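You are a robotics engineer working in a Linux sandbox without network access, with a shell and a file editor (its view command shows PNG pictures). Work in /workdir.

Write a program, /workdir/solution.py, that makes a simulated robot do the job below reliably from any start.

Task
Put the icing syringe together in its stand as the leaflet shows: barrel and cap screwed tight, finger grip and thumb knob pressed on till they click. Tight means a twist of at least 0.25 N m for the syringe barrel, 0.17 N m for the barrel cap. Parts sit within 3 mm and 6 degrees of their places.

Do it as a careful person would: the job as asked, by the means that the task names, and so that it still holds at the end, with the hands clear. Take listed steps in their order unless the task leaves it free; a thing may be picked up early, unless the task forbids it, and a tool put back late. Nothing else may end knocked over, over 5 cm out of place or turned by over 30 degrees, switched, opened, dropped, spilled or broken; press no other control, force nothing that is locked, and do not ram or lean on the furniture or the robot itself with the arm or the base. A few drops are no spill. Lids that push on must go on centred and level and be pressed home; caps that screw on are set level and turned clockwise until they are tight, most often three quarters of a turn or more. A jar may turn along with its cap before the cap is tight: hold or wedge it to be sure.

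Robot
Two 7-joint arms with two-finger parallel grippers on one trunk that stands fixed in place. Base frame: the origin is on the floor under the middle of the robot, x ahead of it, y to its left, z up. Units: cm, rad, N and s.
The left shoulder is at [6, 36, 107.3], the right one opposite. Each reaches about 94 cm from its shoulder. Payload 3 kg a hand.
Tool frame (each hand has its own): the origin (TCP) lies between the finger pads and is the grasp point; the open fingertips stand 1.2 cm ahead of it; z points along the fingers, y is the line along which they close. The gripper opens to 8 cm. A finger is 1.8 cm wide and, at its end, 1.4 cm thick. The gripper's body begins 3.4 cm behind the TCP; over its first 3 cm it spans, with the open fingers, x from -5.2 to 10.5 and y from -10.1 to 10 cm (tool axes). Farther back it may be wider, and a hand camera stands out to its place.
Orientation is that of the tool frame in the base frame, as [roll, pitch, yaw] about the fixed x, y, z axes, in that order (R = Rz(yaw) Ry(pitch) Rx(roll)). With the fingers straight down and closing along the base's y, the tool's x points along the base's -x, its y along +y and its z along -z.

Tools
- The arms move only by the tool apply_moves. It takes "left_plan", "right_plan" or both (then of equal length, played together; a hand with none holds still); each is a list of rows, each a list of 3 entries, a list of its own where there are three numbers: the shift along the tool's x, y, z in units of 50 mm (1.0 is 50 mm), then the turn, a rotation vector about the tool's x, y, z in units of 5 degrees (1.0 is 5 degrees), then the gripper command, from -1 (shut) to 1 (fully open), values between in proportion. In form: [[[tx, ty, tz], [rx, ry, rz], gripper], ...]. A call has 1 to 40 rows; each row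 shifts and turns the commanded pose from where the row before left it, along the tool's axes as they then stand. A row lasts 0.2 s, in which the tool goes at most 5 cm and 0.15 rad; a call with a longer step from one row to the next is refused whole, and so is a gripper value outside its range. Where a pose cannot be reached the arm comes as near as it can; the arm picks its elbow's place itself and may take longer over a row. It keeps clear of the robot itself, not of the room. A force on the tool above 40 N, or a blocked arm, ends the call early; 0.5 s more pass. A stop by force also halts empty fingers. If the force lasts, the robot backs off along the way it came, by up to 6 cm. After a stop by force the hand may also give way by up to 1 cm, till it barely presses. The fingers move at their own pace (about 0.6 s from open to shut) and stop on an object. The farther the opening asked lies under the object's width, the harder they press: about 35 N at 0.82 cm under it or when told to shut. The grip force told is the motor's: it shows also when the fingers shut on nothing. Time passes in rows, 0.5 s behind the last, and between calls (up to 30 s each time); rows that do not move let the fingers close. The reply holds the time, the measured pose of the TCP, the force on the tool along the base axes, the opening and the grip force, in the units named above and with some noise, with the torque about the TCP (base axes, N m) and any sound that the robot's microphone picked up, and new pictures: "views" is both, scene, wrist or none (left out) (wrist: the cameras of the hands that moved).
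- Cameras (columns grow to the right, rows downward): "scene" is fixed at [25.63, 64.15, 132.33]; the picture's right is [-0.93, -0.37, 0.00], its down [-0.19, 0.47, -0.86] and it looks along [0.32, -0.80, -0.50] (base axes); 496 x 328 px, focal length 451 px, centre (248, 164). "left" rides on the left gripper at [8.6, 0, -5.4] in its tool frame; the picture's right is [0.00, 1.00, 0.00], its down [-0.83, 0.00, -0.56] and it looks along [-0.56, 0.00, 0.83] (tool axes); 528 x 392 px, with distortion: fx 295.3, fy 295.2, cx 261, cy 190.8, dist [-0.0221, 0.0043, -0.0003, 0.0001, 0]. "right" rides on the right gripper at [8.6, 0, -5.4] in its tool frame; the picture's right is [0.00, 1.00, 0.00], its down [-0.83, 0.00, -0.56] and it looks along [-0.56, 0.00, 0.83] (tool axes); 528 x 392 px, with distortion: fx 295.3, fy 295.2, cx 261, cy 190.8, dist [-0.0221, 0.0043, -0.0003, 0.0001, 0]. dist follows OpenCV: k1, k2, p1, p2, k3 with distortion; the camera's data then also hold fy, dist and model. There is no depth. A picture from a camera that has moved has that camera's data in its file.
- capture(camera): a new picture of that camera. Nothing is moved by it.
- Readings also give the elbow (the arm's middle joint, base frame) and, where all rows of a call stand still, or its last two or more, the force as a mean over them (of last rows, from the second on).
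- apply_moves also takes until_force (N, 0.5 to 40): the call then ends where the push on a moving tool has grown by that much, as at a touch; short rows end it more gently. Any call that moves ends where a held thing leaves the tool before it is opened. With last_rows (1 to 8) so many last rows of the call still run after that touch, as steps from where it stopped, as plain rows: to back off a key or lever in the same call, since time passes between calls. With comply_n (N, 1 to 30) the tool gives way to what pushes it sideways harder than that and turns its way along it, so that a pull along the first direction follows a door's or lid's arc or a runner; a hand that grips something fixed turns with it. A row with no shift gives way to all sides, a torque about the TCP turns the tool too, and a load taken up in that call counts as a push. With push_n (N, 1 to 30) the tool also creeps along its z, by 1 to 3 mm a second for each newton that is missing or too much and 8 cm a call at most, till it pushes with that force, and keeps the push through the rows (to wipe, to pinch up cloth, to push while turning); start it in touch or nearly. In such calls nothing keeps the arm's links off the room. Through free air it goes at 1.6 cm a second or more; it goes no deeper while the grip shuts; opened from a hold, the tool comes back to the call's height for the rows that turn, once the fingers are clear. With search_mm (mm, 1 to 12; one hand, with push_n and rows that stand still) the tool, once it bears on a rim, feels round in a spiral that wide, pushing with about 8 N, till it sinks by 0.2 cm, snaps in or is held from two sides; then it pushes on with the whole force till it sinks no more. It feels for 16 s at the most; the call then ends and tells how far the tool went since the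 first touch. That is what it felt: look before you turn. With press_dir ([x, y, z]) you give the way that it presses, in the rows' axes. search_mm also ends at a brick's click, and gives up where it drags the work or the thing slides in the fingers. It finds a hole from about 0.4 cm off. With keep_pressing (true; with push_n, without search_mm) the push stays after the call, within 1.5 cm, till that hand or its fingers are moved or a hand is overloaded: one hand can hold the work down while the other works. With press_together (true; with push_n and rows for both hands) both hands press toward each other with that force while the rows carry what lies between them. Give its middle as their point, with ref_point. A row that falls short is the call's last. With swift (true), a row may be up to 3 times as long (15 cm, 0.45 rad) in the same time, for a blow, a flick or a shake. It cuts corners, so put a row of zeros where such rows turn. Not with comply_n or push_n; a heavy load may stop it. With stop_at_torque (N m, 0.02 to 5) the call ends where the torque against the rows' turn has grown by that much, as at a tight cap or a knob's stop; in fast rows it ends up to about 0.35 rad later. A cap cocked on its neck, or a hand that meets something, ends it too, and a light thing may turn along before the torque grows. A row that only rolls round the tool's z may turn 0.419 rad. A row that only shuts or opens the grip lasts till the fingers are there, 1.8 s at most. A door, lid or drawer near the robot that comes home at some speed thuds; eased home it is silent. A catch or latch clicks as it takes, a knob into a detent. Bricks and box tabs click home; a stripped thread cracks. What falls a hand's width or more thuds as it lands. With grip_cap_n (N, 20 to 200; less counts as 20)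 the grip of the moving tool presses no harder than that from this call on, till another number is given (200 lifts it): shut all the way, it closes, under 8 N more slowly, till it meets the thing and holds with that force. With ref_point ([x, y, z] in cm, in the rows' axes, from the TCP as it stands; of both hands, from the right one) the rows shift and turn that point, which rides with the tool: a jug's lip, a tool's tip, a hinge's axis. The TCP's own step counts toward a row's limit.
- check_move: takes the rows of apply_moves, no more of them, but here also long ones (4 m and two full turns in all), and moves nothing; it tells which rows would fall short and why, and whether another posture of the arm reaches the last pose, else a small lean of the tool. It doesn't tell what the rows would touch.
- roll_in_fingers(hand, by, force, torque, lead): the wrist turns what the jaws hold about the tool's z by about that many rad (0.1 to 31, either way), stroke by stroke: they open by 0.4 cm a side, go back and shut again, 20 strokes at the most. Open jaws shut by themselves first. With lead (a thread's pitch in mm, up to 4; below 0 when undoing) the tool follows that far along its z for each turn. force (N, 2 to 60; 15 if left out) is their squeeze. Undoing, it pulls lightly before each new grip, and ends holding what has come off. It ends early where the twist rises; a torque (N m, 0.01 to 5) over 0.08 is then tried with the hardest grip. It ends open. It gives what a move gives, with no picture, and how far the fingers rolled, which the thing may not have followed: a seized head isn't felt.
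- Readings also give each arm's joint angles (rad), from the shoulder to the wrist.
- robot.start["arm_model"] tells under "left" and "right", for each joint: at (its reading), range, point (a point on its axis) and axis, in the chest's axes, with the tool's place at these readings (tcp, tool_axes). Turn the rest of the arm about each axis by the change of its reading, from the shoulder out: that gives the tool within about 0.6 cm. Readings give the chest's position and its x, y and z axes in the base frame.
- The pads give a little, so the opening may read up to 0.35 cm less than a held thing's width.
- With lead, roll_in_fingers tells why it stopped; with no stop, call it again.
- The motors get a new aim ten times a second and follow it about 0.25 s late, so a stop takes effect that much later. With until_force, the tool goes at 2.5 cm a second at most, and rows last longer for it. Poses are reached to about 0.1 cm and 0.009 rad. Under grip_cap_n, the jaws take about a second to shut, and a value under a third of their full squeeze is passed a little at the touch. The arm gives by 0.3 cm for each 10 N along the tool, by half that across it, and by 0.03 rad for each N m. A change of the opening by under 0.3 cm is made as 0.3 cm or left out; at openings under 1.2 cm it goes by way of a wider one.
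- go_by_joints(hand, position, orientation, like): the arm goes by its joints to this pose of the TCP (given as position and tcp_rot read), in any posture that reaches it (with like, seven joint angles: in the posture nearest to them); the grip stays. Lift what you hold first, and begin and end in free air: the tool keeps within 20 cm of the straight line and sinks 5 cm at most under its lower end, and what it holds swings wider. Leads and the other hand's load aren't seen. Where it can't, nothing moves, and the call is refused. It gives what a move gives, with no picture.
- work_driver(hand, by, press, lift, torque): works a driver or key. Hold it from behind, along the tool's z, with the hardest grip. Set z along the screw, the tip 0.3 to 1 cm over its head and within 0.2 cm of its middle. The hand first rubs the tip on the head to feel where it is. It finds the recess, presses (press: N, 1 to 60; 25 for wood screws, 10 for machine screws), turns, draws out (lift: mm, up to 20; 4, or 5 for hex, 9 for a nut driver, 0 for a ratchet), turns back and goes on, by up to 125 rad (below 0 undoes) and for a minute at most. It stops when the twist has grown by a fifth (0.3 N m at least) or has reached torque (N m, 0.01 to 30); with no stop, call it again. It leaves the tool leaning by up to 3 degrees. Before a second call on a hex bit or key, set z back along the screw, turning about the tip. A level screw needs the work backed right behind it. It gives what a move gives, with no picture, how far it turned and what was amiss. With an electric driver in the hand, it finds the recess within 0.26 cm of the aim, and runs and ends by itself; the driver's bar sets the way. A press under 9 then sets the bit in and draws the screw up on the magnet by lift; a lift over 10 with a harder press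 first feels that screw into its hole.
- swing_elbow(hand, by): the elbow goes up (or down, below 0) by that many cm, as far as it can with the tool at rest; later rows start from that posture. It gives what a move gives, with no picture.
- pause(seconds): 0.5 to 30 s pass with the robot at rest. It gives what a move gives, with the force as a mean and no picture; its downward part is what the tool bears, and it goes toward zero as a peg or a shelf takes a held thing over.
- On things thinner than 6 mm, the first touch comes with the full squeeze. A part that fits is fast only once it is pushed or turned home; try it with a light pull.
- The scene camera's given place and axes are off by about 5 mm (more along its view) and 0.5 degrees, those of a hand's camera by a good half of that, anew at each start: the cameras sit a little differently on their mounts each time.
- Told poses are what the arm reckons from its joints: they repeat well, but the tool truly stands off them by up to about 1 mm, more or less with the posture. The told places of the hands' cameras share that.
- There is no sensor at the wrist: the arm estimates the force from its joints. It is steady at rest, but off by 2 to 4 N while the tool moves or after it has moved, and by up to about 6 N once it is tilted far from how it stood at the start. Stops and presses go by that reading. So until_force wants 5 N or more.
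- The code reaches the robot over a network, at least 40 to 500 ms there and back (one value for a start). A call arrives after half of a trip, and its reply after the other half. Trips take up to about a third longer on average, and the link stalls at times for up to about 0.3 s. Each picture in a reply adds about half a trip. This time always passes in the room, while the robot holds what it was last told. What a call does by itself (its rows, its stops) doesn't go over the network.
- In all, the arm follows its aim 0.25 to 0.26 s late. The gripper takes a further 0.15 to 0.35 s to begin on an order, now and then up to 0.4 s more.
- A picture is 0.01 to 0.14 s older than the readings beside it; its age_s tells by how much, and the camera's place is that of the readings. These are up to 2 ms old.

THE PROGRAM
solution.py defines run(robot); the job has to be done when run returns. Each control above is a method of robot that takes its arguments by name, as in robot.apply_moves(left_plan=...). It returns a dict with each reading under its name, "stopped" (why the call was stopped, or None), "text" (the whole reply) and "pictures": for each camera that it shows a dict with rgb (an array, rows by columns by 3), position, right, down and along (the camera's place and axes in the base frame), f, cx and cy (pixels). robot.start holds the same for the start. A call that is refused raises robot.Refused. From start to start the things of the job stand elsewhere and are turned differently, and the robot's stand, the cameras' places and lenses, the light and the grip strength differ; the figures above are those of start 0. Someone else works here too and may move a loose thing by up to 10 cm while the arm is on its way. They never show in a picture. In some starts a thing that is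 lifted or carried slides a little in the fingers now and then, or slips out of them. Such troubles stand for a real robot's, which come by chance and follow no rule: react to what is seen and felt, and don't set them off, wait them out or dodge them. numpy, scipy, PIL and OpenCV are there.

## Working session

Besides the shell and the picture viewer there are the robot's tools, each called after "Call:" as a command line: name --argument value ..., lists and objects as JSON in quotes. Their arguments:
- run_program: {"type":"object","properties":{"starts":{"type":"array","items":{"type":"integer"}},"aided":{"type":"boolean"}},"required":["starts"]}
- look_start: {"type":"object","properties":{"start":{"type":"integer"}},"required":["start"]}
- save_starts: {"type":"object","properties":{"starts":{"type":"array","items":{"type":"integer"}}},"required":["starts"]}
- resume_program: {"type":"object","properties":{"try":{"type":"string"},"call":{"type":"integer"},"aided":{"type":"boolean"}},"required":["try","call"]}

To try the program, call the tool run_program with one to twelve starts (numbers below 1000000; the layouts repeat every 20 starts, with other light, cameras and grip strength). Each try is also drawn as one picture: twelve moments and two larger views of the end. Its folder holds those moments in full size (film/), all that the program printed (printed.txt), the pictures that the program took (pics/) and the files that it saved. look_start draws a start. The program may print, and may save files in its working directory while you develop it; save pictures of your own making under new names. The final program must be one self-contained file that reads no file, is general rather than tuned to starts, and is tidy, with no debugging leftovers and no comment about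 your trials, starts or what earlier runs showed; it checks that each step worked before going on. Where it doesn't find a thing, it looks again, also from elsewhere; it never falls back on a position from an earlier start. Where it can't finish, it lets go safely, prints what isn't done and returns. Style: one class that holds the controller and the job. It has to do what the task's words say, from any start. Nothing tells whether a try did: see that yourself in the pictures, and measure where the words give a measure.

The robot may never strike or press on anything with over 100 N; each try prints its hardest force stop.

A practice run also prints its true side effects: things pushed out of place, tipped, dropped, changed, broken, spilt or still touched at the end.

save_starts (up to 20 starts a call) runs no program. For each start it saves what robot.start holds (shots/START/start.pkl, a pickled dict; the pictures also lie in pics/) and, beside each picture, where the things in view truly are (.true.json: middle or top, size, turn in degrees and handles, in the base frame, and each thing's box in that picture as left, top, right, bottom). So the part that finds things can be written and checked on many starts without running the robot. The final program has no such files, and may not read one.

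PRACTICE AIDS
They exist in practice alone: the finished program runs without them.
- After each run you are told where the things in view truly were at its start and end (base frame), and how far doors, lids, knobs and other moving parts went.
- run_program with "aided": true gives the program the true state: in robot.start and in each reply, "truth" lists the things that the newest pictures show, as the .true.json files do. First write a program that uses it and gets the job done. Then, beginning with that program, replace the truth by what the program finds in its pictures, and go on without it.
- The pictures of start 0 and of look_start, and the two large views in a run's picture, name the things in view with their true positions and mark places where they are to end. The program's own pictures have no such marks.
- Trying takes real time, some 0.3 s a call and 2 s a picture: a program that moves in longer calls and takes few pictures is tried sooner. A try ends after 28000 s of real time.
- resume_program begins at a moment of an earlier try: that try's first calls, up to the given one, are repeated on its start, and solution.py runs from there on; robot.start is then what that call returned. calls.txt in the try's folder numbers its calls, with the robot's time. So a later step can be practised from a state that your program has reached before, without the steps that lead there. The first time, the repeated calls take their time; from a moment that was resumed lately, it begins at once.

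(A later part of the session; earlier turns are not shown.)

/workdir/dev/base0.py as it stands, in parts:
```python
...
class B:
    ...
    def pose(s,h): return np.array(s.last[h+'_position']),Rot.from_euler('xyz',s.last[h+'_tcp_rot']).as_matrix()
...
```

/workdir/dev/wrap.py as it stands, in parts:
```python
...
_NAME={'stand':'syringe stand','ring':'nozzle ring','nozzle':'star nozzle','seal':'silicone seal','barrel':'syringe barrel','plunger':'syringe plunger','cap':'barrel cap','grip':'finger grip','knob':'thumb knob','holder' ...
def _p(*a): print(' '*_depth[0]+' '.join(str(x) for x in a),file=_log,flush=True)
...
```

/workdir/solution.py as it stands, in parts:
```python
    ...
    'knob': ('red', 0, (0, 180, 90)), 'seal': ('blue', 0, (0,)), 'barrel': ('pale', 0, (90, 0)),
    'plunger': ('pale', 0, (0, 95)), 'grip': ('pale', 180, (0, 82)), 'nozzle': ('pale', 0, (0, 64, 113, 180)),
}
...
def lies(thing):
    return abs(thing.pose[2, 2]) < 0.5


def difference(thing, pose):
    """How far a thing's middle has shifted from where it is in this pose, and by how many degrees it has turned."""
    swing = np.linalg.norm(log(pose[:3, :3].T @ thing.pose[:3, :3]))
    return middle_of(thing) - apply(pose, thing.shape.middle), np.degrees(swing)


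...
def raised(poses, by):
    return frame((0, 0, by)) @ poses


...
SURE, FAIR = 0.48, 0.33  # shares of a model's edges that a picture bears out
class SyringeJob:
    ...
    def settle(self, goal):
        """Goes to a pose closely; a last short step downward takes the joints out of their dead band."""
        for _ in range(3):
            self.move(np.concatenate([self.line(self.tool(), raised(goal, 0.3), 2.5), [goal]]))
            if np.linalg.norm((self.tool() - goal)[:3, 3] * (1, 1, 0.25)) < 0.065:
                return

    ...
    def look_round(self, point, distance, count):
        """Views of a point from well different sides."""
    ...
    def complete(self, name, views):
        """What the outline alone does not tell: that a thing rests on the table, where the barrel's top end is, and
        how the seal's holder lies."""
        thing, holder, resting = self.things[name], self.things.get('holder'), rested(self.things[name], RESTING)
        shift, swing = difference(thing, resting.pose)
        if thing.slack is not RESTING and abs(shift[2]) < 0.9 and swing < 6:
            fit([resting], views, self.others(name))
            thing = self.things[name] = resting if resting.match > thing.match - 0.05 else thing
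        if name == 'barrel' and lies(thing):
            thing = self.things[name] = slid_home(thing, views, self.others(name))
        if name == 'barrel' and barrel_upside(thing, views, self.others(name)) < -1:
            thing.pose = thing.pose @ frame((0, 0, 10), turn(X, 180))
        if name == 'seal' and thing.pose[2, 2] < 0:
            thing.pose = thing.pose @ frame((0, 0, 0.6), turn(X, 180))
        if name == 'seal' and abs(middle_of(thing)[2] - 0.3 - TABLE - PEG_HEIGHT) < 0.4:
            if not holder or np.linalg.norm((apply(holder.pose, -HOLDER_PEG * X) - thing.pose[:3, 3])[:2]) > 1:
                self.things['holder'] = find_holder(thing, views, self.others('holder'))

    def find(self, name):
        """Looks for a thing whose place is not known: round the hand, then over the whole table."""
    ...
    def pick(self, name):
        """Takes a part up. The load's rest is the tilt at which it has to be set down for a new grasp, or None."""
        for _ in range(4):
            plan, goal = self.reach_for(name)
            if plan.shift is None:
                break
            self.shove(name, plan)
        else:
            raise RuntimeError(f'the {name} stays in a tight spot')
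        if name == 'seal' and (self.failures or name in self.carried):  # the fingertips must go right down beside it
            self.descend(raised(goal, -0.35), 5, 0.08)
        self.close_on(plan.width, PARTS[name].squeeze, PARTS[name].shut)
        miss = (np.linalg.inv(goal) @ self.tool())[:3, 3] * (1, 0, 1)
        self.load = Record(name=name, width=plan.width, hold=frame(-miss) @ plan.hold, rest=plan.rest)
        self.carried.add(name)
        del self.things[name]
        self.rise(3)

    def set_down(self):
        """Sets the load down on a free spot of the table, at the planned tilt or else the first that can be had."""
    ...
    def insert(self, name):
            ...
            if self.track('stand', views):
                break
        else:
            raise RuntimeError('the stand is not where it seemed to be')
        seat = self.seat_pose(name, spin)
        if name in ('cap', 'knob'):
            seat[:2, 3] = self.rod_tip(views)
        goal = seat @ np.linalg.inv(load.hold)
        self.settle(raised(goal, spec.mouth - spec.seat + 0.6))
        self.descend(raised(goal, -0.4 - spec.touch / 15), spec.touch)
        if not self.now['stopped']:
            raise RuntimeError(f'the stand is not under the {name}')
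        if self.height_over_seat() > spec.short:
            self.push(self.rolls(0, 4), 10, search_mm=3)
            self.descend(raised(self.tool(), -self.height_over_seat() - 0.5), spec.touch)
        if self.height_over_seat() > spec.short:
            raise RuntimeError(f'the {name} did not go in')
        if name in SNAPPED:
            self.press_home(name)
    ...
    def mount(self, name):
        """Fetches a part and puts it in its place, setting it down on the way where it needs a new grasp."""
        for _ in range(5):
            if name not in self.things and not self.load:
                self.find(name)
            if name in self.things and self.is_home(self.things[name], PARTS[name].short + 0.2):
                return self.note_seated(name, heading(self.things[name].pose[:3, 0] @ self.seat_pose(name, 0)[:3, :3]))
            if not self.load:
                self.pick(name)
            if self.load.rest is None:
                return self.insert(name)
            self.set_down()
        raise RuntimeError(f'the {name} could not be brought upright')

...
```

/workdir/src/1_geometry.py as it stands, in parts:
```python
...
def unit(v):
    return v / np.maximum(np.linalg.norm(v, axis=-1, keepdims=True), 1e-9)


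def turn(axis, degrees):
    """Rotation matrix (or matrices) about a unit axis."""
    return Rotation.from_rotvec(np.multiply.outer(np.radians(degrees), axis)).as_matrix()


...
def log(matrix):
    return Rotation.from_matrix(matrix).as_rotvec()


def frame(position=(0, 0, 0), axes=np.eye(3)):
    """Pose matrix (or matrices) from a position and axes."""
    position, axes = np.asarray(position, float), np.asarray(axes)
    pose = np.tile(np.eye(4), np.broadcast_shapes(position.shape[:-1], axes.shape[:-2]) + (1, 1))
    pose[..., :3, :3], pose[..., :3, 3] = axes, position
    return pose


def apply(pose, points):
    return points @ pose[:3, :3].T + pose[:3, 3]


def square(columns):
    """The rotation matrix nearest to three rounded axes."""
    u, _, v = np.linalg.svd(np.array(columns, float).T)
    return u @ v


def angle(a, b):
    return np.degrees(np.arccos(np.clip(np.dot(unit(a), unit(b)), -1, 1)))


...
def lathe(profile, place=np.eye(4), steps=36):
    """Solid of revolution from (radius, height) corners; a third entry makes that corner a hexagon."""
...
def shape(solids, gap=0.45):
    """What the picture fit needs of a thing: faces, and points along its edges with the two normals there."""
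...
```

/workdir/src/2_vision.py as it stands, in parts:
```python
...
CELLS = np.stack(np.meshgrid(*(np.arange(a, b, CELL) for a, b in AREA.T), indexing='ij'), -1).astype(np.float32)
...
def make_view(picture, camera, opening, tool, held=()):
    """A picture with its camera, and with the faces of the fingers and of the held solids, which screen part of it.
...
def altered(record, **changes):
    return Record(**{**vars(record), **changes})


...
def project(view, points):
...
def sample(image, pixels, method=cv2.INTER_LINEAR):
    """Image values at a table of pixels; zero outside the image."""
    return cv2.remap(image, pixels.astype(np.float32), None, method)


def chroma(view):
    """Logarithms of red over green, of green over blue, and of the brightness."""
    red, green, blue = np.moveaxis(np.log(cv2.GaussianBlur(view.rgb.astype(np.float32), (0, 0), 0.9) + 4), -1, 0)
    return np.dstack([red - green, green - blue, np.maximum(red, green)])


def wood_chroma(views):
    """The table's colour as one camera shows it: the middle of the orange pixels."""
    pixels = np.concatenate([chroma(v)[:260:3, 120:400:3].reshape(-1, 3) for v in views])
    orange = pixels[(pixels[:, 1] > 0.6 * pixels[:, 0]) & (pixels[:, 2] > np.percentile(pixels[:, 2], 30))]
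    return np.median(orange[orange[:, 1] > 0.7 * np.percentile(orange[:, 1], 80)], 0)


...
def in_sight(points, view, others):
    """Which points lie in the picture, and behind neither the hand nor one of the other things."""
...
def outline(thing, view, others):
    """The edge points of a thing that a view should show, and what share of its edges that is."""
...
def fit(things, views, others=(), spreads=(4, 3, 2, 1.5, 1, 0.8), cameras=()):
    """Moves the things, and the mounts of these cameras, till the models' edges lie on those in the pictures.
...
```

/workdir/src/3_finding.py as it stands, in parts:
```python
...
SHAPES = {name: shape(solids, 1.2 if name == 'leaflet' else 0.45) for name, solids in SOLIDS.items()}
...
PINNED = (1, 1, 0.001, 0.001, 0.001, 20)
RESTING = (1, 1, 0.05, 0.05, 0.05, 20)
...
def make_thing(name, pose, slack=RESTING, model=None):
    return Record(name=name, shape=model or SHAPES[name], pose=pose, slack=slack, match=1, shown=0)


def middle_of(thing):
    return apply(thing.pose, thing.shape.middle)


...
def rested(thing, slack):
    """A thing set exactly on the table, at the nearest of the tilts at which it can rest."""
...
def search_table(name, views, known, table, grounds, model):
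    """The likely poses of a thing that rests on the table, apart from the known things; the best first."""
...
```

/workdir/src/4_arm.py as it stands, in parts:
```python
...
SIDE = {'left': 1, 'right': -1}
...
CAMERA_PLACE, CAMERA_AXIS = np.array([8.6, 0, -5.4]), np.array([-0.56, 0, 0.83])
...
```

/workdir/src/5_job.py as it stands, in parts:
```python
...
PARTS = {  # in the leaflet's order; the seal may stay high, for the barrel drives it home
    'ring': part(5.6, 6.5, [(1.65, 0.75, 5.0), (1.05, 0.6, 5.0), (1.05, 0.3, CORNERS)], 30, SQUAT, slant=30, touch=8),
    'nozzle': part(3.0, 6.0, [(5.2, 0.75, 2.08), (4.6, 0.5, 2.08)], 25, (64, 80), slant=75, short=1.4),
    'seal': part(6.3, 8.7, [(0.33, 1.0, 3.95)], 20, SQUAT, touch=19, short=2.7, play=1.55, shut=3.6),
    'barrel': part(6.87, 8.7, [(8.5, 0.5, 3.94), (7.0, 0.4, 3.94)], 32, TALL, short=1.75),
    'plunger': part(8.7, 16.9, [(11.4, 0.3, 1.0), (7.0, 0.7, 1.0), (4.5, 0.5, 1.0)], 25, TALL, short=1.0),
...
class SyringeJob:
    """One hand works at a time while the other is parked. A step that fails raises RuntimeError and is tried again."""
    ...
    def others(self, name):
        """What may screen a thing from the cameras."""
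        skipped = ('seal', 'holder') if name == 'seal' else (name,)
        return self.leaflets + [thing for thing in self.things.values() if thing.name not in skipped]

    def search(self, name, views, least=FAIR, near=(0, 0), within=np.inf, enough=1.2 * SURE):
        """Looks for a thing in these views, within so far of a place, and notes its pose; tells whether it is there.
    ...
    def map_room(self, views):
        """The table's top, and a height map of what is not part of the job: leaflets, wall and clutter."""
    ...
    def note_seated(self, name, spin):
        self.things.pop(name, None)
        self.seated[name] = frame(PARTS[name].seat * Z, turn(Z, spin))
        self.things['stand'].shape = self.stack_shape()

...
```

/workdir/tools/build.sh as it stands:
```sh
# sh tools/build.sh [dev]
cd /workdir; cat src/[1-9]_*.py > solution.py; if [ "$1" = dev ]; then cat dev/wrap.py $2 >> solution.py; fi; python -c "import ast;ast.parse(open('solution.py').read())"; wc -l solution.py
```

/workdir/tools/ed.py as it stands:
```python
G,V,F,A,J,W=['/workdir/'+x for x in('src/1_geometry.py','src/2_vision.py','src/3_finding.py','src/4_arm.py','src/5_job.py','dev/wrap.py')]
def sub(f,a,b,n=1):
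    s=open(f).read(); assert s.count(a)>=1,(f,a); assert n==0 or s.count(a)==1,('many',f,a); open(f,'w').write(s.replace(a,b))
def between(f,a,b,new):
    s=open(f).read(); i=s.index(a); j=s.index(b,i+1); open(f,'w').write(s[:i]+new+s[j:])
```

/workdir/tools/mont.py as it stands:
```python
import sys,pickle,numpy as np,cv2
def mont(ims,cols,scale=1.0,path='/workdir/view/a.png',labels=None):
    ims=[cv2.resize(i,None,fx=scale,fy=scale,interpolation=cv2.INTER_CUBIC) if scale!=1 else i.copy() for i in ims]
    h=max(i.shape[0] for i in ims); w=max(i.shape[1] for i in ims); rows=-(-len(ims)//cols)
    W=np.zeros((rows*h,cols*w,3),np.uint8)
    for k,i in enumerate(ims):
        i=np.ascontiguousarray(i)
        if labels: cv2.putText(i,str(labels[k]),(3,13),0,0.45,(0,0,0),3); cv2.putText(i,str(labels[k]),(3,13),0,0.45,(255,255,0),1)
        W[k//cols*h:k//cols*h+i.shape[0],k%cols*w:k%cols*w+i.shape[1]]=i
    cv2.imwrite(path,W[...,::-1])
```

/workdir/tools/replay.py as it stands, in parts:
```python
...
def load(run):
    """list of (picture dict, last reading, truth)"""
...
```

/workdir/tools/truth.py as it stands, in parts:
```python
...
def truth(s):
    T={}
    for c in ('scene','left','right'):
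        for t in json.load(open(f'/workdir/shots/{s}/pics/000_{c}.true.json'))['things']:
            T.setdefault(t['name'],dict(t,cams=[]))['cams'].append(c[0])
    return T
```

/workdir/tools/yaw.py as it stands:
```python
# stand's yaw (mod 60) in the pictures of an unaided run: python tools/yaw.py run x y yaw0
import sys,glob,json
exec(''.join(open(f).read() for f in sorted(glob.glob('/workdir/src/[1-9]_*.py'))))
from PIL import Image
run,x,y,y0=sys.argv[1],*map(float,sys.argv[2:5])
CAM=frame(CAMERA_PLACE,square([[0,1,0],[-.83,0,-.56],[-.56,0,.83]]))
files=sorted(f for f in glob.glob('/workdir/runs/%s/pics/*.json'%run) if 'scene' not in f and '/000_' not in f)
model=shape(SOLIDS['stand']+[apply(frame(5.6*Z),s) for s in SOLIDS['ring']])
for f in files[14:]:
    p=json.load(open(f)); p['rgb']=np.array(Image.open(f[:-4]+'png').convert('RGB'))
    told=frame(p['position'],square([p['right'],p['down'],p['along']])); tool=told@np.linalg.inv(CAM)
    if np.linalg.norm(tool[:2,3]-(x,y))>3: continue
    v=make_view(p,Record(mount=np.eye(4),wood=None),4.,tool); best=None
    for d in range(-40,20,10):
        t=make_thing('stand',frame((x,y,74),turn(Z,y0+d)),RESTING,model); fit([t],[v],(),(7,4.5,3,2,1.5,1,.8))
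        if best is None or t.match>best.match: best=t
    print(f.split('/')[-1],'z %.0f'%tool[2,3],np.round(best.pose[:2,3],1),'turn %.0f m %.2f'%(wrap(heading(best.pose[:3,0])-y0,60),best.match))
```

View /workdir/runs/038_start221/film.png

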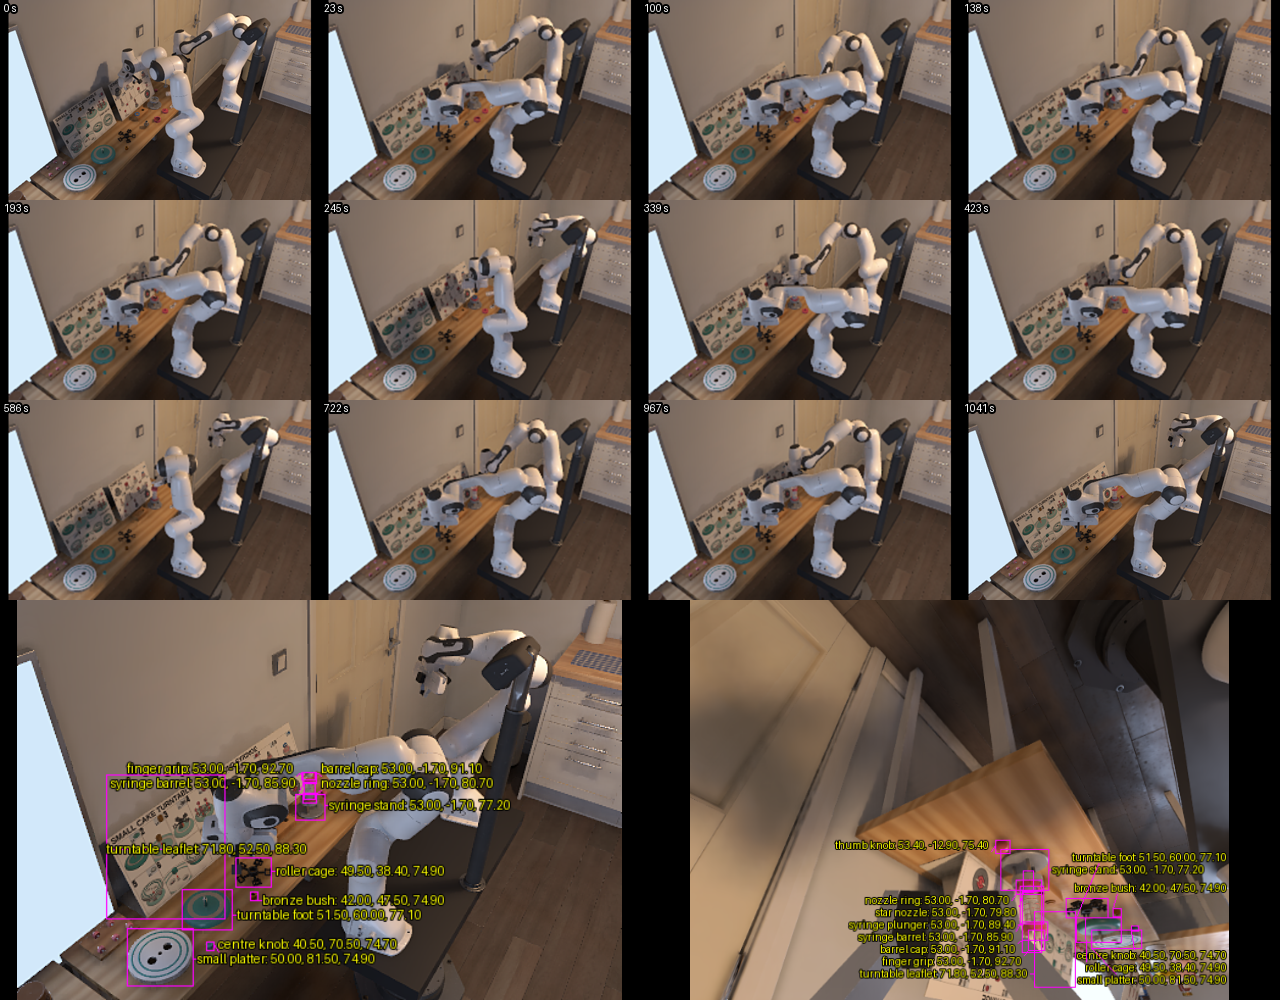

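```bash
cd /workdir; python - <<'E'
import sys; sys.path[:0]=['tools']
from mont import mont
import cv2,glob
fs=['460','463','476','479','482','485','488','496','499','503','506','514','517','528','531','635']
ims=[cv2.imread('runs/038_start221/pics/%s_right.png'%f)[...,::-1] for f in fs]
mont(ims,4,0.75,labels=fs)
E
```

```text
(no output)
```

View /workdir/view/a.png

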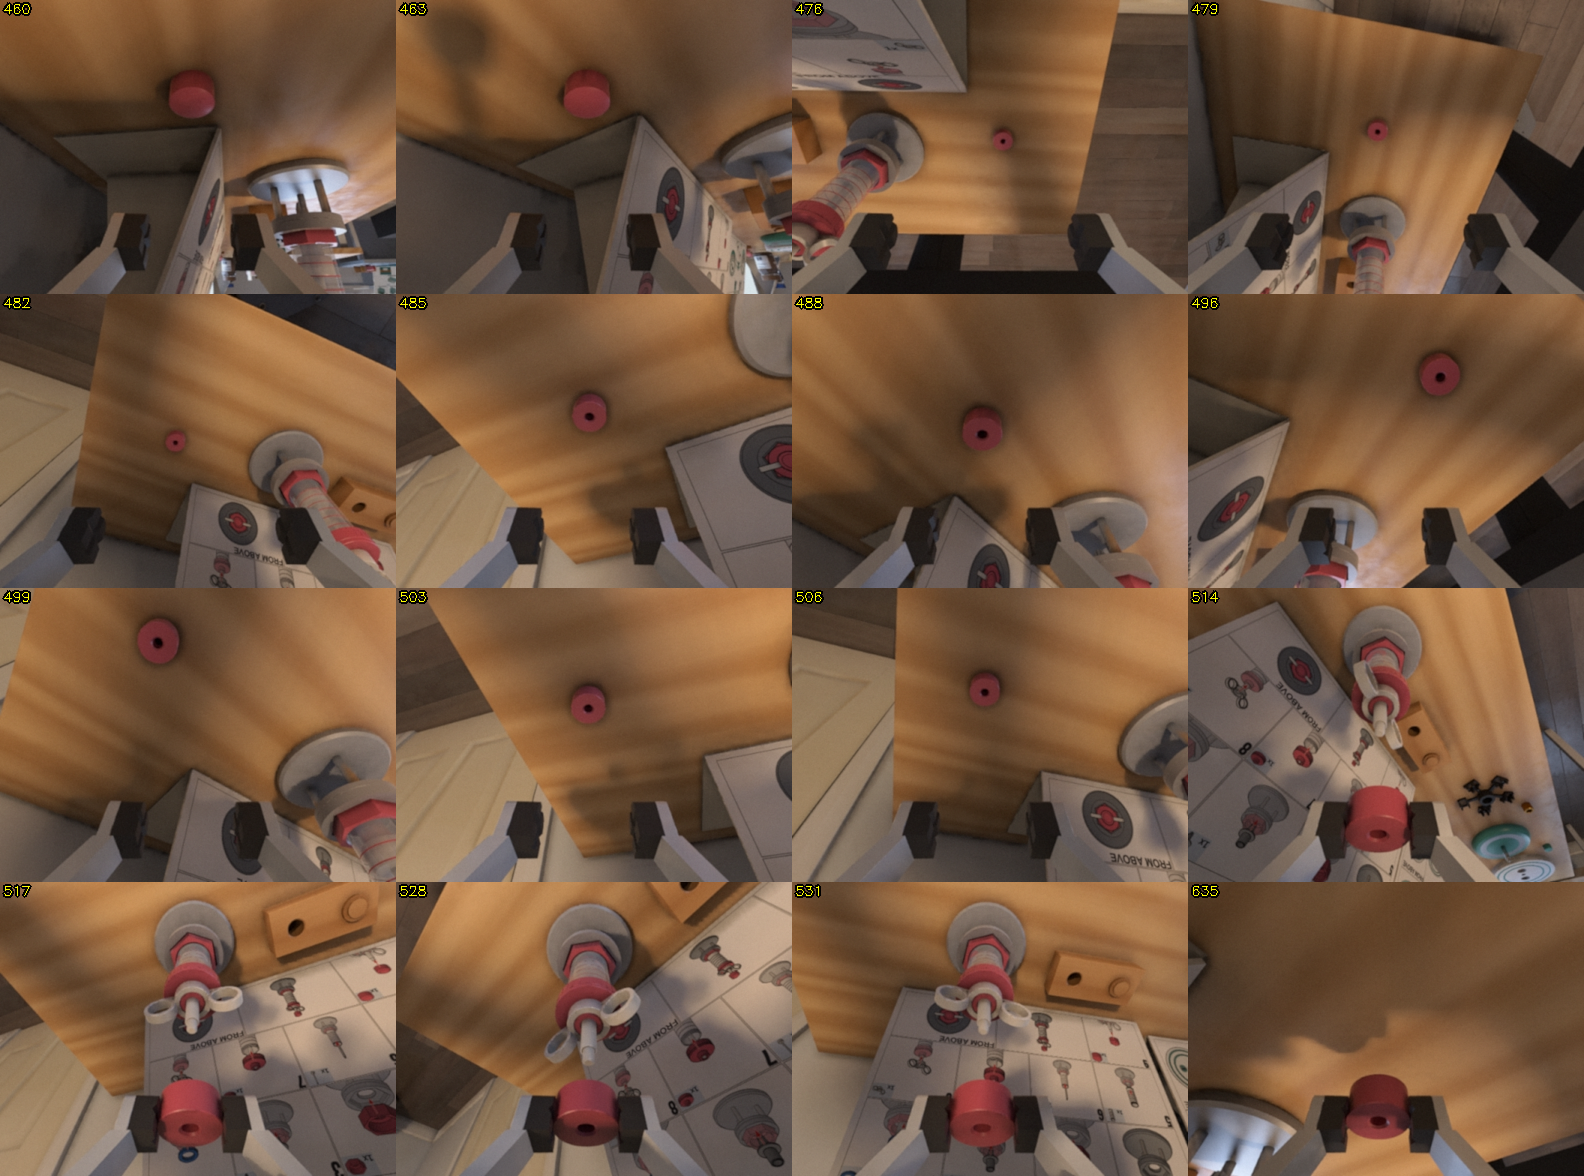

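```bash
cd /workdir; cat > tools/plain.py <<'E'
# views of an unaided run
import sys,glob,json; sys.path[:0]=['/workdir/tools']
exec(''.join(open(f).read() for f in sorted(glob.glob('/workdir/src/[1-9]_*.py'))))
from mont import mont
CAM=frame(CAMERA_PLACE,square([[0,1,0],[-.83,0,-.56],[-.56,0,.83]]))
def load_plain(run,opening=4.):
    cams={h:Record(mount=np.eye(4),wood=None) for h in SIDE}; V={}
    for f in sorted(f for f in glob.glob('/workdir/runs/%s/pics/*.json'%run) if 'scene' not in f and '/000_' not in f):
        p=json.load(open(f)); p['rgb']=cv2.imread(f[:-4]+'png')[...,::-1].copy(); n,h=f.split('/')[-1][:-5].split('_')
        told=frame(p['position'],square([p['right'],p['down'],p['along']]))
        V[int(n)]=make_view(p,cams[h],8. if len(V)<14 else opening,told@np.linalg.inv(CAM)); V[int(n)].hand=h
    L=list(V.values())
    for h,c in cams.items(): c.wood=wood_chroma([v for v in L[:8] if v.hand==h])
    return V,cams
def job_for(run,s):
    import pickle
    V,cams=load_plain(run); L=list(V.values())
    job=SyringeJob(Record(start=pickle.load(open('/workdir/shots/%d/start.pkl'%s,'rb')))); job.cameras=cams
    views,close=L[:8],L[8:14]; job.map_room(views)
    for n in('stand','ring','cap','knob'): job.search(n,views,0.2)
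    marks={n:rested(t,PINNED) for n,t in job.things.items() if abs(t.pose[2,2])>.99}
    for _ in range(2): fit(list(marks.values()),views+close,job.leaflets,(5,4,3,2,1.5,1,.8),list(cams.values()))
    job.things={'stand':altered(marks['stand'],slack=RESTING)}
    for v in L: v.pose=v.told@v.camera.mount
    return job,V
def desc(t): return '%s at %s tilt %.0f m %.2f sh %.2f'%(t.name,np.round(middle_of(t),2).tolist(),angle(t.pose[:3,2],Z),t.match,t.shown)+(' score %.2f'%t.score if hasattr(t,'score') else '')
def draw(v,things,crop=None,scale=2):
    im=cv2.resize(v.rgb,None,fx=scale,fy=scale,interpolation=cv2.INTER_CUBIC)
    for t in things:
        i,_=outline(t,v,())
        for p in project(v,apply(t.pose,t.shape.at[i])): cv2.circle(im,tuple(((p+.5)*scale-.5).round().astype(int)),1,(0,255,0),-1)
    return im if crop is None else im[crop[1]*scale:crop[3]*scale,crop[0]*scale:crop[2]*scale]
E
cat > /tmp/t.py <<'E'
exec(open('/workdir/tools/plain.py').read())
job,V=job_for('038_start221',1)
for n in list(PARTS)[:-1]: job.note_seated(n,0)
for ids in ((476,479,482),(485,488),(496,499),(503,506)):
    views=[V[i] for i in ids]
    g=search_table('knob',views,job.others('knob'),job.table&(np.linalg.norm(CELLS-(53,-16),axis=-1)<14),(0,),SHAPES['knob'])
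    print(ids)
    for t in g[:5]: print('   ',desc(t),'w %.2f'%t.weight)
E
python /tmp/t.py
```

```text
(476, 479, 482)
    knob at [54.77, -19.33, 75.08] tilt 0 m 0.51 sh 1.00 score 0.44 w 0.86
    knob at [54.77, -19.35, 74.88] tilt 180 m 0.55 sh 1.00 score 0.43 w 0.78
    knob at [54.6, -19.46, 75.42] tilt 90 m 0.32 sh 1.00 score 0.27 w 0.84
    knob at [54.96, -19.52, 75.44] tilt 90 m 0.28 sh 1.00 score 0.23 w 0.85
    knob at [54.86, -19.34, 75.4] tilt 90 m 0.26 sh 1.00 score 0.21 w 0.84
(485, 488)
    knob at [54.84, -19.36, 75.23] tilt 0 m 0.50 sh 1.00 score 0.45 w 0.89
    knob at [54.81, -19.37, 74.93] tilt 180 m 0.55 sh 1.00 score 0.44 w 0.80
    knob at [55.12, -18.89, 75.37] tilt 90 m 0.25 sh 1.00 score 0.20 w 0.82
    knob at [54.54, -19.61, 75.41] tilt 90 m 0.22 sh 1.00 score 0.18 w 0.81
    knob at [54.98, -19.56, 75.38] tilt 90 m 0.18 sh 1.00 score 0.15 w 0.83
(496, 499)
    knob at [52.23, -24.1, 75.25] tilt 0 m 0.55 sh 1.00 score 0.49 w 0.88
    knob at [52.24, -24.11, 74.98] tilt 180 m 0.62 sh 1.00 score 0.48 w 0.79
    knob at [52.61, -23.83, 75.45] tilt 90 m 0.19 sh 1.00 score 0.17 w 0.85
    knob at [52.12, -23.8, 75.46] tilt 90 m 0.17 sh 1.00 score 0.14 w 0.85
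    knob at [52.16, -24.09, 75.43] tilt 90 m 0.12 sh 1.00 score 0.10 w 0.85
(503, 506)
    knob at [52.31, -24.16, 75.07] tilt 0 m 0.55 sh 1.00 score 0.51 w 0.92
    knob at [52.22, -24.15, 74.93] tilt 180 m 0.60 sh 1.00 score 0.48 w 0.80
    knob at [52.03, -23.76, 75.39] tilt 90 m 0.18 sh 1.00 score 0.15 w 0.84
    knob at [52.04, -23.95, 75.44] tilt 90 m 0.17 sh 1.00 score 0.14 w 0.85
    knob at [52.1, -23.95, 75.4] tilt 90 m 0.14 sh 1.00 score 0.12 w 0.84
```

```bash
cd /workdir; python - <<'E'
import re,glob,collections
C=collections.defaultdict(lambda:[0,0]); bad=[]
for f in sorted(glob.glob('runs/0[23]*/log.txt')):
    if int(f[5:8])<24: continue
    for i,l in enumerate(open(f)):
        m=re.match(r' *(search|track) (True|False) (\w+) at .* tilt ([\d.]+) .*\| true \[.*\] t(\d+) ',l)
        if m and m[3]!='stand':
            b,t=float(m[4]),int(m[5]); k=(m[3],round(t/20)*20); ok=abs(b-t)<25 or m[3]=='seal'
            C[k][0]+=1; C[k][1]+=not ok
            if not ok: bad.append(f[5:-8]+':%d '%i+l.strip()[:140])
for k in sorted(C): print(k,C[k])
print('\n'.join(bad))
E
```

```text
('barrel', 0) [89, 3]
('barrel', 80) [217, 7]
('barrel', 100) [2, 0]
('barrel', 180) [3, 0]
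('cap', 0) [187, 0]
('grip', 0) [135, 0]
('grip', 80) [3, 0]
('knob', 0) [179, 4]
('knob', 80) [2, 0]
('nozzle', 0) [112, 4]
('nozzle', 60) [61, 7]
('nozzle', 120) [20, 2]
('nozzle', 140) [3, 0]
('plunger', 0) [113, 0]
('plunger', 60) [2, 0]
('plunger', 100) [2, 0]
('ring', 0) [205, 0]
('ring', 20) [5, 2]
('ring', 80) [8, 0]
('seal', 0) [145, 0]
('seal', 20) [22, 0]
('seal', 40) [1, 0]
('seal', 160) [1, 0]
025_start21:67 search True nozzle at [53.26, 26.61, 76.49] tilt 117.7 yaw 148.6 m 0.34 sh 1.00 | true [54.0, 27.3, 75.7] t63 y-120 (2.1s)
025_start21:68 track False nozzle at [53.26, 26.61, 76.49] tilt 117.7 yaw -24.7 m 0.34 sh 1.00 | true [54.0, 27.3, 75.7] t63 y-120 (2.1s)
025_start21:72 search True nozzle at [53.45, 27.05, 76.07] tilt 115.2 yaw 109.1 m 0.34 sh 1.00 | true [54.0, 27.3, 75.7] t63 y-120 (2.3s)
025_start21:73 track False nozzle at [53.45, 27.05, 76.07] tilt 115.2 yaw -54.0 m 0.34 sh 1.00 | true [54.0, 27.3, 75.7] t63 y-120 (2.4s)
025_start35:67 search False nozzle at [37.61, 18.56, 76.84] tilt 0.0 yaw -3.6 m 0.02 sh 1.00 | true [45.6, 24.1, 75.7] t63 y-165 (2.2s)
025_start35:170 search True barrel at [49.16, -8.18, 86.5] tilt 9.1 yaw 29.6 m 0.78 sh 0.31 | true [54.8, 14.2, 76.0] t90 y6 (1.6s)
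025_start35:171 track False barrel at [49.16, -8.18, 86.5] tilt 9.1 yaw 4.9 m 0.78 sh 0.31 | true [54.8, 14.2, 76.0] t90 y6 (1.6s)
025_start35:175 search True barrel at [50.28, 55.29, 79.02] tilt 0.0 yaw 6.0 m 0.36 sh 1.00 | true [54.8, 14.2, 76.0] t90 y6 (2.2s)
025_start35:176 track False barrel at [50.28, 55.29, 79.02] tilt 0.0 yaw 4.9 m 0.36 sh 1.00 | true [54.8, 14.2, 76.0] t90 y6 (2.3s)
025_start35:180 search False barrel at [50.4, 55.3, 79.02] tilt 0.0 yaw 11.9 m 0.09 sh 1.00 | true [54.8, 14.2, 76.0] t90 y6 (1.4s)
025_start35:190 search True barrel at [48.6, -8.43, 86.44] tilt 9.0 yaw 28.1 m 0.53 sh 0.68 | true [54.8, 14.2, 76.0] t90 y6 (1.9s)
025_start35:191 track False barrel at [48.6, -8.43, 86.44] tilt 9.0 yaw 4.5 m 0.53 sh 0.68 | true [54.8, 14.2, 76.0] t90 y6 (1.9s)
025_start35:218 search True barrel at [50.32, -38.33, 75.98] tilt 90.0 yaw 91.9 m 0.66 sh 0.52 | true [37.5, -0.6, 79.0] t0 y-124 (1.6s)
025_start35:219 track False barrel at [50.32, -38.33, 75.98] tilt 90.0 yaw -88.1 m 0.66 sh 0.52 | true [37.5, -0.6, 79.0] t0 y-124 (1.7s)
025_start35:223 search False barrel at [50.2, -38.45, 75.97] tilt 90.0 yaw -89.9 m 0.13 sh 1.00 | true [37.5, -0.6, 79.0] t0 y-124 (1.4s)
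026_start30:12 search True knob at [48.55, 13.45, 74.94] tilt 180.0 yaw 14.2 m 0.44 sh 1.00 | true [48.6, 13.2, 74.9] t0 y132 (1.2s)
026_start30:25 search True nozzle at [66.87, -9.98, 76.18] tilt 111.3 yaw 61.3 m 0.38 sh 1.00 | true [65.9, -10.1, 76.8] t0 y-86 (2.5s)
026_start30:34 search False nozzle at [66.87, -9.98, 76.18] tilt 111.3 yaw 61.3 m 0.38 sh 1.00 | true [65.9, -10.1, 76.8] t0 y-86 (2.1s)
026_start30:42 search False nozzle at [66.87, -9.98, 76.18] tilt 111.3 yaw 61.3 m 0.38 sh 1.00 | true [65.9, -10.1, 76.8] t0 y-86 (2.2s)
026_start30:50 search False nozzle at [66.87, -9.98, 76.18] tilt 111.3 yaw 61.3 m 0.38 sh 1.00 | true [65.9, -10.1, 76.8] t0 y-86 (2.2s)
027_start30:12 search True knob at [48.54, 13.46, 74.95] tilt 180.0 yaw -2.6 m 0.45 sh 1.00 | true [48.6, 13.2, 74.9] t0 y132 (2.8s)
027_start30:87 search True nozzle at [53.75, 27.82, 76.62] tilt 155.7 yaw -136.9 m 0.39 sh 0.82 | true [65.1, -10.7, 76.0] t113 y164 (4.1s)
027_start30:94 search False nozzle at [53.75, 27.82, 76.62] tilt 155.7 yaw -136.9 m 0.39 sh 0.82 | true [65.1, -10.7, 76.0] t113 y164 (3.9s)
028_start30:12 search True knob at [48.54, 13.44, 74.96] tilt 180.0 yaw 3.7 m 0.43 sh 1.00 | true [48.6, 13.2, 74.9] t0 y132 (3.3s)
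030_start30:12 search True knob at [48.55, 13.44, 74.94] tilt 180.0 yaw -1.2 m 0.43 sh 1.00 | true [48.6, 13.2, 74.9] t0 y132 (3.3s)
031_start49:46 search True ring at [56.62, -0.81, 79.18] tilt 158.0 yaw -166.3 m 0.52 sh 0.55 | true [56.3, -0.8, 81.4] t19 y73 (7.2s)
031_start49:53 search True ring at [56.32, -0.64, 79.29] tilt 170.9 yaw -157.9 m 0.49 sh 0.74 | true [56.3, -0.8, 81.4] t19 y73 (7.4s)
031_start49:107 search True nozzle at [68.82, 22.05, 75.93] tilt 120.4 yaw 101.3 m 0.42 sh 1.00 | true [69.3, 22.1, 75.7] t63 y137 (5.4s)
031_start49:108 track False nozzle at [68.82, 22.05, 75.93] tilt 120.4 yaw -34.1 m 0.42 sh 1.00 | true [69.3, 22.1, 75.7] t63 y137 (5.5s)
```

```bash
cd /workdir; cat > /tmp/t.py <<'E'
exec(open('/workdir/tools/plain.py').read())
import pickle,re
HOLE=shape([lathe([(0,0),(0.37,0),(0.37,0.01),(0,0.01)],steps=16)])
def feats(t,views):
    out=[]
    for v in views:
        for z,s in ((0,-1),(1.8,1)):
            c=apply(t.pose,z*Z); eye=v.pose[:3,3]
            cos=unit(eye-c)@t.pose[:3,2]*s
            if cos<.3 or not in_sight(c[None],v,()).all(): continue
            ring=turn(Z,np.arange(0,360,30))@X
            pts=np.array([r*ring+z*Z for r in (0.1,0.25,0.7)])
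            b=sample(chroma(v)[...,2],project(v,apply(t.pose,pts)))
            h=make_thing('hole',t.pose@frame(z*Z),(0.1,0.1,0.1,.1,.1,.1),HOLE); fit([h],[v],(),(2,1))
            out.append('%s d%.0f cos%.1f dark %.2f edge %.2f'%('top' if s>0 else 'bot',np.linalg.norm(eye-c),cos,np.median(b[2])-np.percentile(b[:2],25),h.match))
    return out
def both(job,views,near):
    g=search_table('knob',views,job.others('knob'),job.table&(np.linalg.norm(CELLS-near,axis=-1)<8),(0,),SHAPES['knob'])
    print('  ',desc(g[0])); print('      '+'\n      '.join(feats(g[0],views)))
job,V=job_for('038_start221',1)
for n in list(PARTS)[:-1]: job.note_seated(n,0)
print('flipped')
for ids in ((476,479,482),(485,488),(496,499),(503,506)): both(job,[V[i] for i in ids],(53,-21))
print('upright'); both(job,[V[460],V[463]],(63.4,-18.6))
for run,s,near in (('038_start220',0,(52.9,-25)),('038_start222',2,(48.2,-8)),('038_start223',3,(67.1,-29.2)),('038_start224',4,(49.1,-8.6)),('038_start225',5,(50.9,-29.6))):
    job,V=job_for(run,s); L=list(V.values()); print(run); both(job,L[:8],near); both(job,L[-6:-4],near)
E
python /tmp/t.py
```

```text
flipped
   knob at [54.77, -19.33, 75.08] tilt 0 m 0.51 sh 1.00 score 0.44
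      top d32 cos0.9 dark 1.00 edge 0.63
      top d31 cos0.9 dark 1.16 edge 0.67
      top d32 cos0.9 dark 0.80 edge 0.60
   knob at [54.84, -19.36, 75.23] tilt 0 m 0.50 sh 1.00 score 0.45
      top d18 cos0.9 dark 1.30 edge 0.82
      top d15 cos0.8 dark 1.41 edge 0.75
   knob at [52.23, -24.1, 75.25] tilt 0 m 0.55 sh 1.00 score 0.49
      top d17 cos0.9 dark 1.35 edge 0.77
      top d16 cos1.0 dark 1.91 edge 0.75
   knob at [52.31, -24.16, 75.07] tilt 0 m 0.55 sh 1.00 score 0.51
      top d18 cos0.9 dark 1.27 edge 0.83
      top d21 cos0.9 dark 1.28 edge 0.81
upright
   knob at [63.28, -18.5, 75.04] tilt 0 m 0.60 sh 1.00 score 0.53
      top d14 cos0.7 dark 0.07 edge 0.03
      top d13 cos0.7 dark 0.01 edge 0.04
038_start220
   knob at [52.83, -24.96, 74.95] tilt 0 m 0.82 sh 1.00 score 0.71
      top d43 cos0.8 dark -0.00 edge 0.06
      top d36 cos1.0 dark 0.01 edge 0.04
      top d34 cos1.0 dark 0.01 edge 0.05
   knob at [52.89, -24.93, 74.9] tilt 0 m 0.74 sh 1.00 score 0.65
      top d15 cos0.8 dark 0.01 edge 0.03
      top d15 cos0.8 dark 0.03 edge 0.08
038_start222
   knob at [48.29, -8.02, 74.88] tilt 0 m 0.74 sh 1.00 score 0.64
      top d43 cos0.8 dark -0.00 edge 0.07
      top d36 cos1.0 dark 0.01 edge 0.09
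      top d44 cos0.8 dark 0.01 edge 0.15
      top d36 cos0.9 dark 0.04 edge 0.09
      top d35 cos1.0 dark 0.03 edge 0.10
   knob at [48.27, -7.99, 74.95] tilt 0 m 0.70 sh 1.00 score 0.63
      top d16 cos0.8 dark 0.01 edge 0.05
      top d16 cos0.8 dark 0.02 edge 0.06
038_start223
   knob at [67.23, -29.1, 74.92] tilt 0 m 0.64 sh 1.00 score 0.56
      top d49 cos0.7 dark 0.01 edge 0.06
      top d37 cos0.9 dark 0.04 edge 0.04
      top d37 cos0.9 dark 0.01 edge 0.04
   knob at [67.19, -29.07, 74.94] tilt 0 m 0.68 sh 1.00 score 0.61
      top d15 cos0.8 dark 0.02 edge 0.05
      top d15 cos0.8 dark 0.02 edge 0.06
038_start224
   knob at [49.15, -8.45, 74.84] tilt 0 m 0.67 sh 1.00 score 0.56
      top d44 cos0.8 dark 0.02 edge 0.11
      top d36 cos0.9 dark 0.04 edge 0.13
      top d44 cos0.8 dark 0.02 edge 0.23
      top d36 cos0.9 dark 0.04 edge 0.11
      top d35 cos1.0 dark 0.03 edge 0.21
   knob at [49.19, -8.32, 74.94] tilt 0 m 0.69 sh 1.00 score 0.58
      top d16 cos0.8 dark 0.02 edge 0.08
      top d16 cos0.8 dark 0.02 edge 0.22
038_start225
   knob at [50.91, -29.49, 74.89] tilt 0 m 0.80 sh 1.00 score 0.70
      top d47 cos0.7 dark 0.00 edge 0.08
      top d35 cos1.0 dark 0.04 edge 0.08
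      top d36 cos1.0 dark 0.02 edge 0.12
   knob at [50.78, -29.67, 74.81] tilt 0 m 0.86 sh 1.00 score 0.75
      top d15 cos0.8 dark 0.00 edge 0.05
      top d15 cos0.9 dark -0.01 edge 0.09
```

```bash
cd /workdir; cp -r src old/src_038; cp solution.py old/solution_038.py; python - <<'E'
exec(open('/workdir/tools/ed.py').read())
open(F,'a').write('''

def knob_upside(knob, views, known):
    """Above 0 where the knob's model has its top at the right end: the other end shows a dark hole."""
    circles, vote = np.multiply.outer((0.1, 0.25, 0.7), turn(Z, range(0, 360, 30)) @ X), 0
    for view, end in product(views, (-1, 1)):
        points = apply(knob.pose, circles + (1 + end) * knob.shape.middle)
        facing = end * unit(view.pose[:3, 3] - points[0, 0]) @ knob.pose[:3, 2]
        if facing > 0.4 and in_sight(points[2], view, known).all():
            light = sample(chroma(view)[..., 2], project(view, points))
            vote -= end * facing * (min(np.median(light[2]) - np.percentile(light[:2], 20), 0.6) - 0.2)
    return vote
''')
sub(F,"'grip': ('pale', 180, (0, 82)), 'nozzle'","'grip': ('pale', 180, (0, 82, 180)), 'nozzle'")
sub(F,'''def difference(thing, pose):''','''def upended(thing):
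    """A thing's pose with its two ends changed over."""
    return thing.pose @ frame(2 * thing.shape.middle[2] * Z, turn(X, 180))


def difference(thing, pose):''')
sub(J,'''that a thing rests on the table, where the barrel's top end is, and
        how the seal's holder lies."""''','''that a thing rests on the table, which end is its top, and how the
        seal's holder lies."""''')
sub(J,'''            thing.pose = thing.pose @ frame((0, 0, 10), turn(X, 180))
''','''            thing.pose = upended(thing)
        if name == 'knob' and knob_upside(thing, views, self.others(name)) < -0.1:
            thing.pose = upended(thing)
            fit([thing], views, self.others(name))
''')
sub(J,"thing.pose = thing.pose @ frame((0, 0, 0.6), turn(X, 180))","thing.pose = upended(thing)")
sub(J,"hold=frame(-miss) @ plan.hold, rest=plan.rest)","hold=frame(-miss) @ plan.hold, rest=plan.rest, tried=0)")
sub(J,"""        self.settle(raised(goal, spec.mouth - spec.seat + 0.6))
""","""        self.settle(raised(goal, spec.mouth - spec.seat + 0.6))
        load.tried += 1
""")
sub(J,"            if self.load.rest is None:\n","            if self.load.rest is None and self.load.tried < 2:\n")
sub(J,'''"""Fetches a part and puts it in its place, setting it down on the way where it needs a new grasp."""''','''"""Fetches a part and puts it in its place. It is set down for a new grasp where the first does not serve, or
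        where it twice did not go in."""''')
E
awk 'length>120' src/*.py
cat > dev/flip.py <<'E'

# ---- practice only: turns parts upside down before they are mounted
_todo={'ring','cap','grip','knob'}; _mount=SyringeJob.mount; _direct=SyringeJob.direct_grasp
def _flip(job,name):
    if name in _todo:
        _todo.discard(name); spec=PARTS[name]; tilts=spec.tilts; _p('FLIP',name)
        spec.tilts=(180,165,150,135,120,103,90); SyringeJob.direct_grasp=lambda *a: None
        try:
            for _ in range(3):
                job.pick(name); job.set_down(); job.look_round(middle_of(job.things[name]),24,1)
                t=job.robot.truth[_NAME[name]]; _p('FLIPPED',name,t['centre'],t['tilt'])
                if t['tilt']>130: break
                job.find(name)
        finally:
            spec.tilts=tilts; SyringeJob.direct_grasp=_direct; _p('FLIP END')
        job.things.pop(name,None)
    return _mount(job,name)
SyringeJob.mount=_flip
E
sh tools/build.sh dev dev/flip.py
cat > /tmp/t.py <<'E'
exec(open('/workdir/tools/plain.py').read())
job,V=job_for('038_start221',1)
for n in list(PARTS)[:-1]: job.note_seated(n,0)
for ids in ((476,479,482),(485,488),(496,499),(503,506),(460,463)):
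    job.things.pop('knob',None); views=[V[i] for i in ids]
    job.search('knob',views,FAIR,np.array((56,-20)),14); print(ids,desc(job.things['knob']),knob_upside(job.things['knob'],views,job.others('knob')))
print([round(SHAPES[n].middle[2]*2,3) for n in('barrel','seal','knob')], SHAPES['knob'].middle)
E
python /tmp/t.py; python tools/yaw.py 038_start223 42 1.7 -109;  python tools/yaw.py 038_start223 44.7 -1.2 -109 | head -20
```

```text
1841 solution.py
(476, 479, 482) knob at [54.77, -19.35, 74.89] tilt 180 m 0.56 sh 1.00 score 0.44 1.0958421092896589
(485, 488) knob at [54.82, -19.37, 74.93] tilt 180 m 0.55 sh 1.00 score 0.46 0.6816771766520213
(496, 499) knob at [52.24, -24.12, 75.03] tilt 180 m 0.61 sh 1.00 score 0.49 0.7530110098207173
(503, 506) knob at [52.17, -24.14, 75.02] tilt 180 m 0.59 sh 1.00 score 0.51 0.7148190142461581
(460, 463) knob at [63.28, -18.5, 75.04] tilt 0 m 0.60 sh 1.00 score 0.53 0.20714099457163263
[np.float64(10.0), np.float64(0.6), np.float64(1.8)] [0.  0.  0.9]
073_left.json z 85 [42.   1.7] turn 2 m 0.10
077_left.json z 85 [42.   1.7] turn -29 m 0.09
080_left.json z 85 [44.9 -1.4] turn -1 m 0.24
084_left.json z 85 [44.7 -1.3] turn 0 m 0.21
093_left.json z 88 [44.6 -1.2] turn 4 m 0.34
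096_left.json z 88 [44.7 -1.5] turn 12 m 0.35
111_left.json z 90 [44.8 -1.5] turn 12 m 0.39
115_left.json z 90 [45.  -1.2] turn 16 m 0.39
124_left.json z 89 [44.7 -1.4] turn 10 m 0.36
127_left.json z 89 [44.9 -1.2] turn 9 m 0.36
142_left.json z 86 [44.7 -1.4] turn 11 m 0.27
145_left.json z 86 [45.  -1.2] turn 11 m 0.32
153_left.json z 89 [44.7 -1.5] turn 11 m 0.32
156_left.json z 89 [44.9 -1.2] turn 14 m 0.37
160_left.json z 89 [44.7 -1.4] turn 11 m 0.33
163_left.json z 89 [44.9 -1.2] turn 14 m 0.35
175_left.json z 89 [44.8 -1.5] turn 9 m 0.38
178_left.json z 89 [45.  -1.3] turn 10 m 0.36
219_right.json z 94 [44.4 -1.1] turn 19 m 0.26
222_right.json z 94 [44.7 -1.4] turn -7 m 0.25
299_right.json z 97 [44.5 -1.1] turn 18 m 0.27
302_right.json z 97 [44.6 -0.8] turn -8 m 0.29
```

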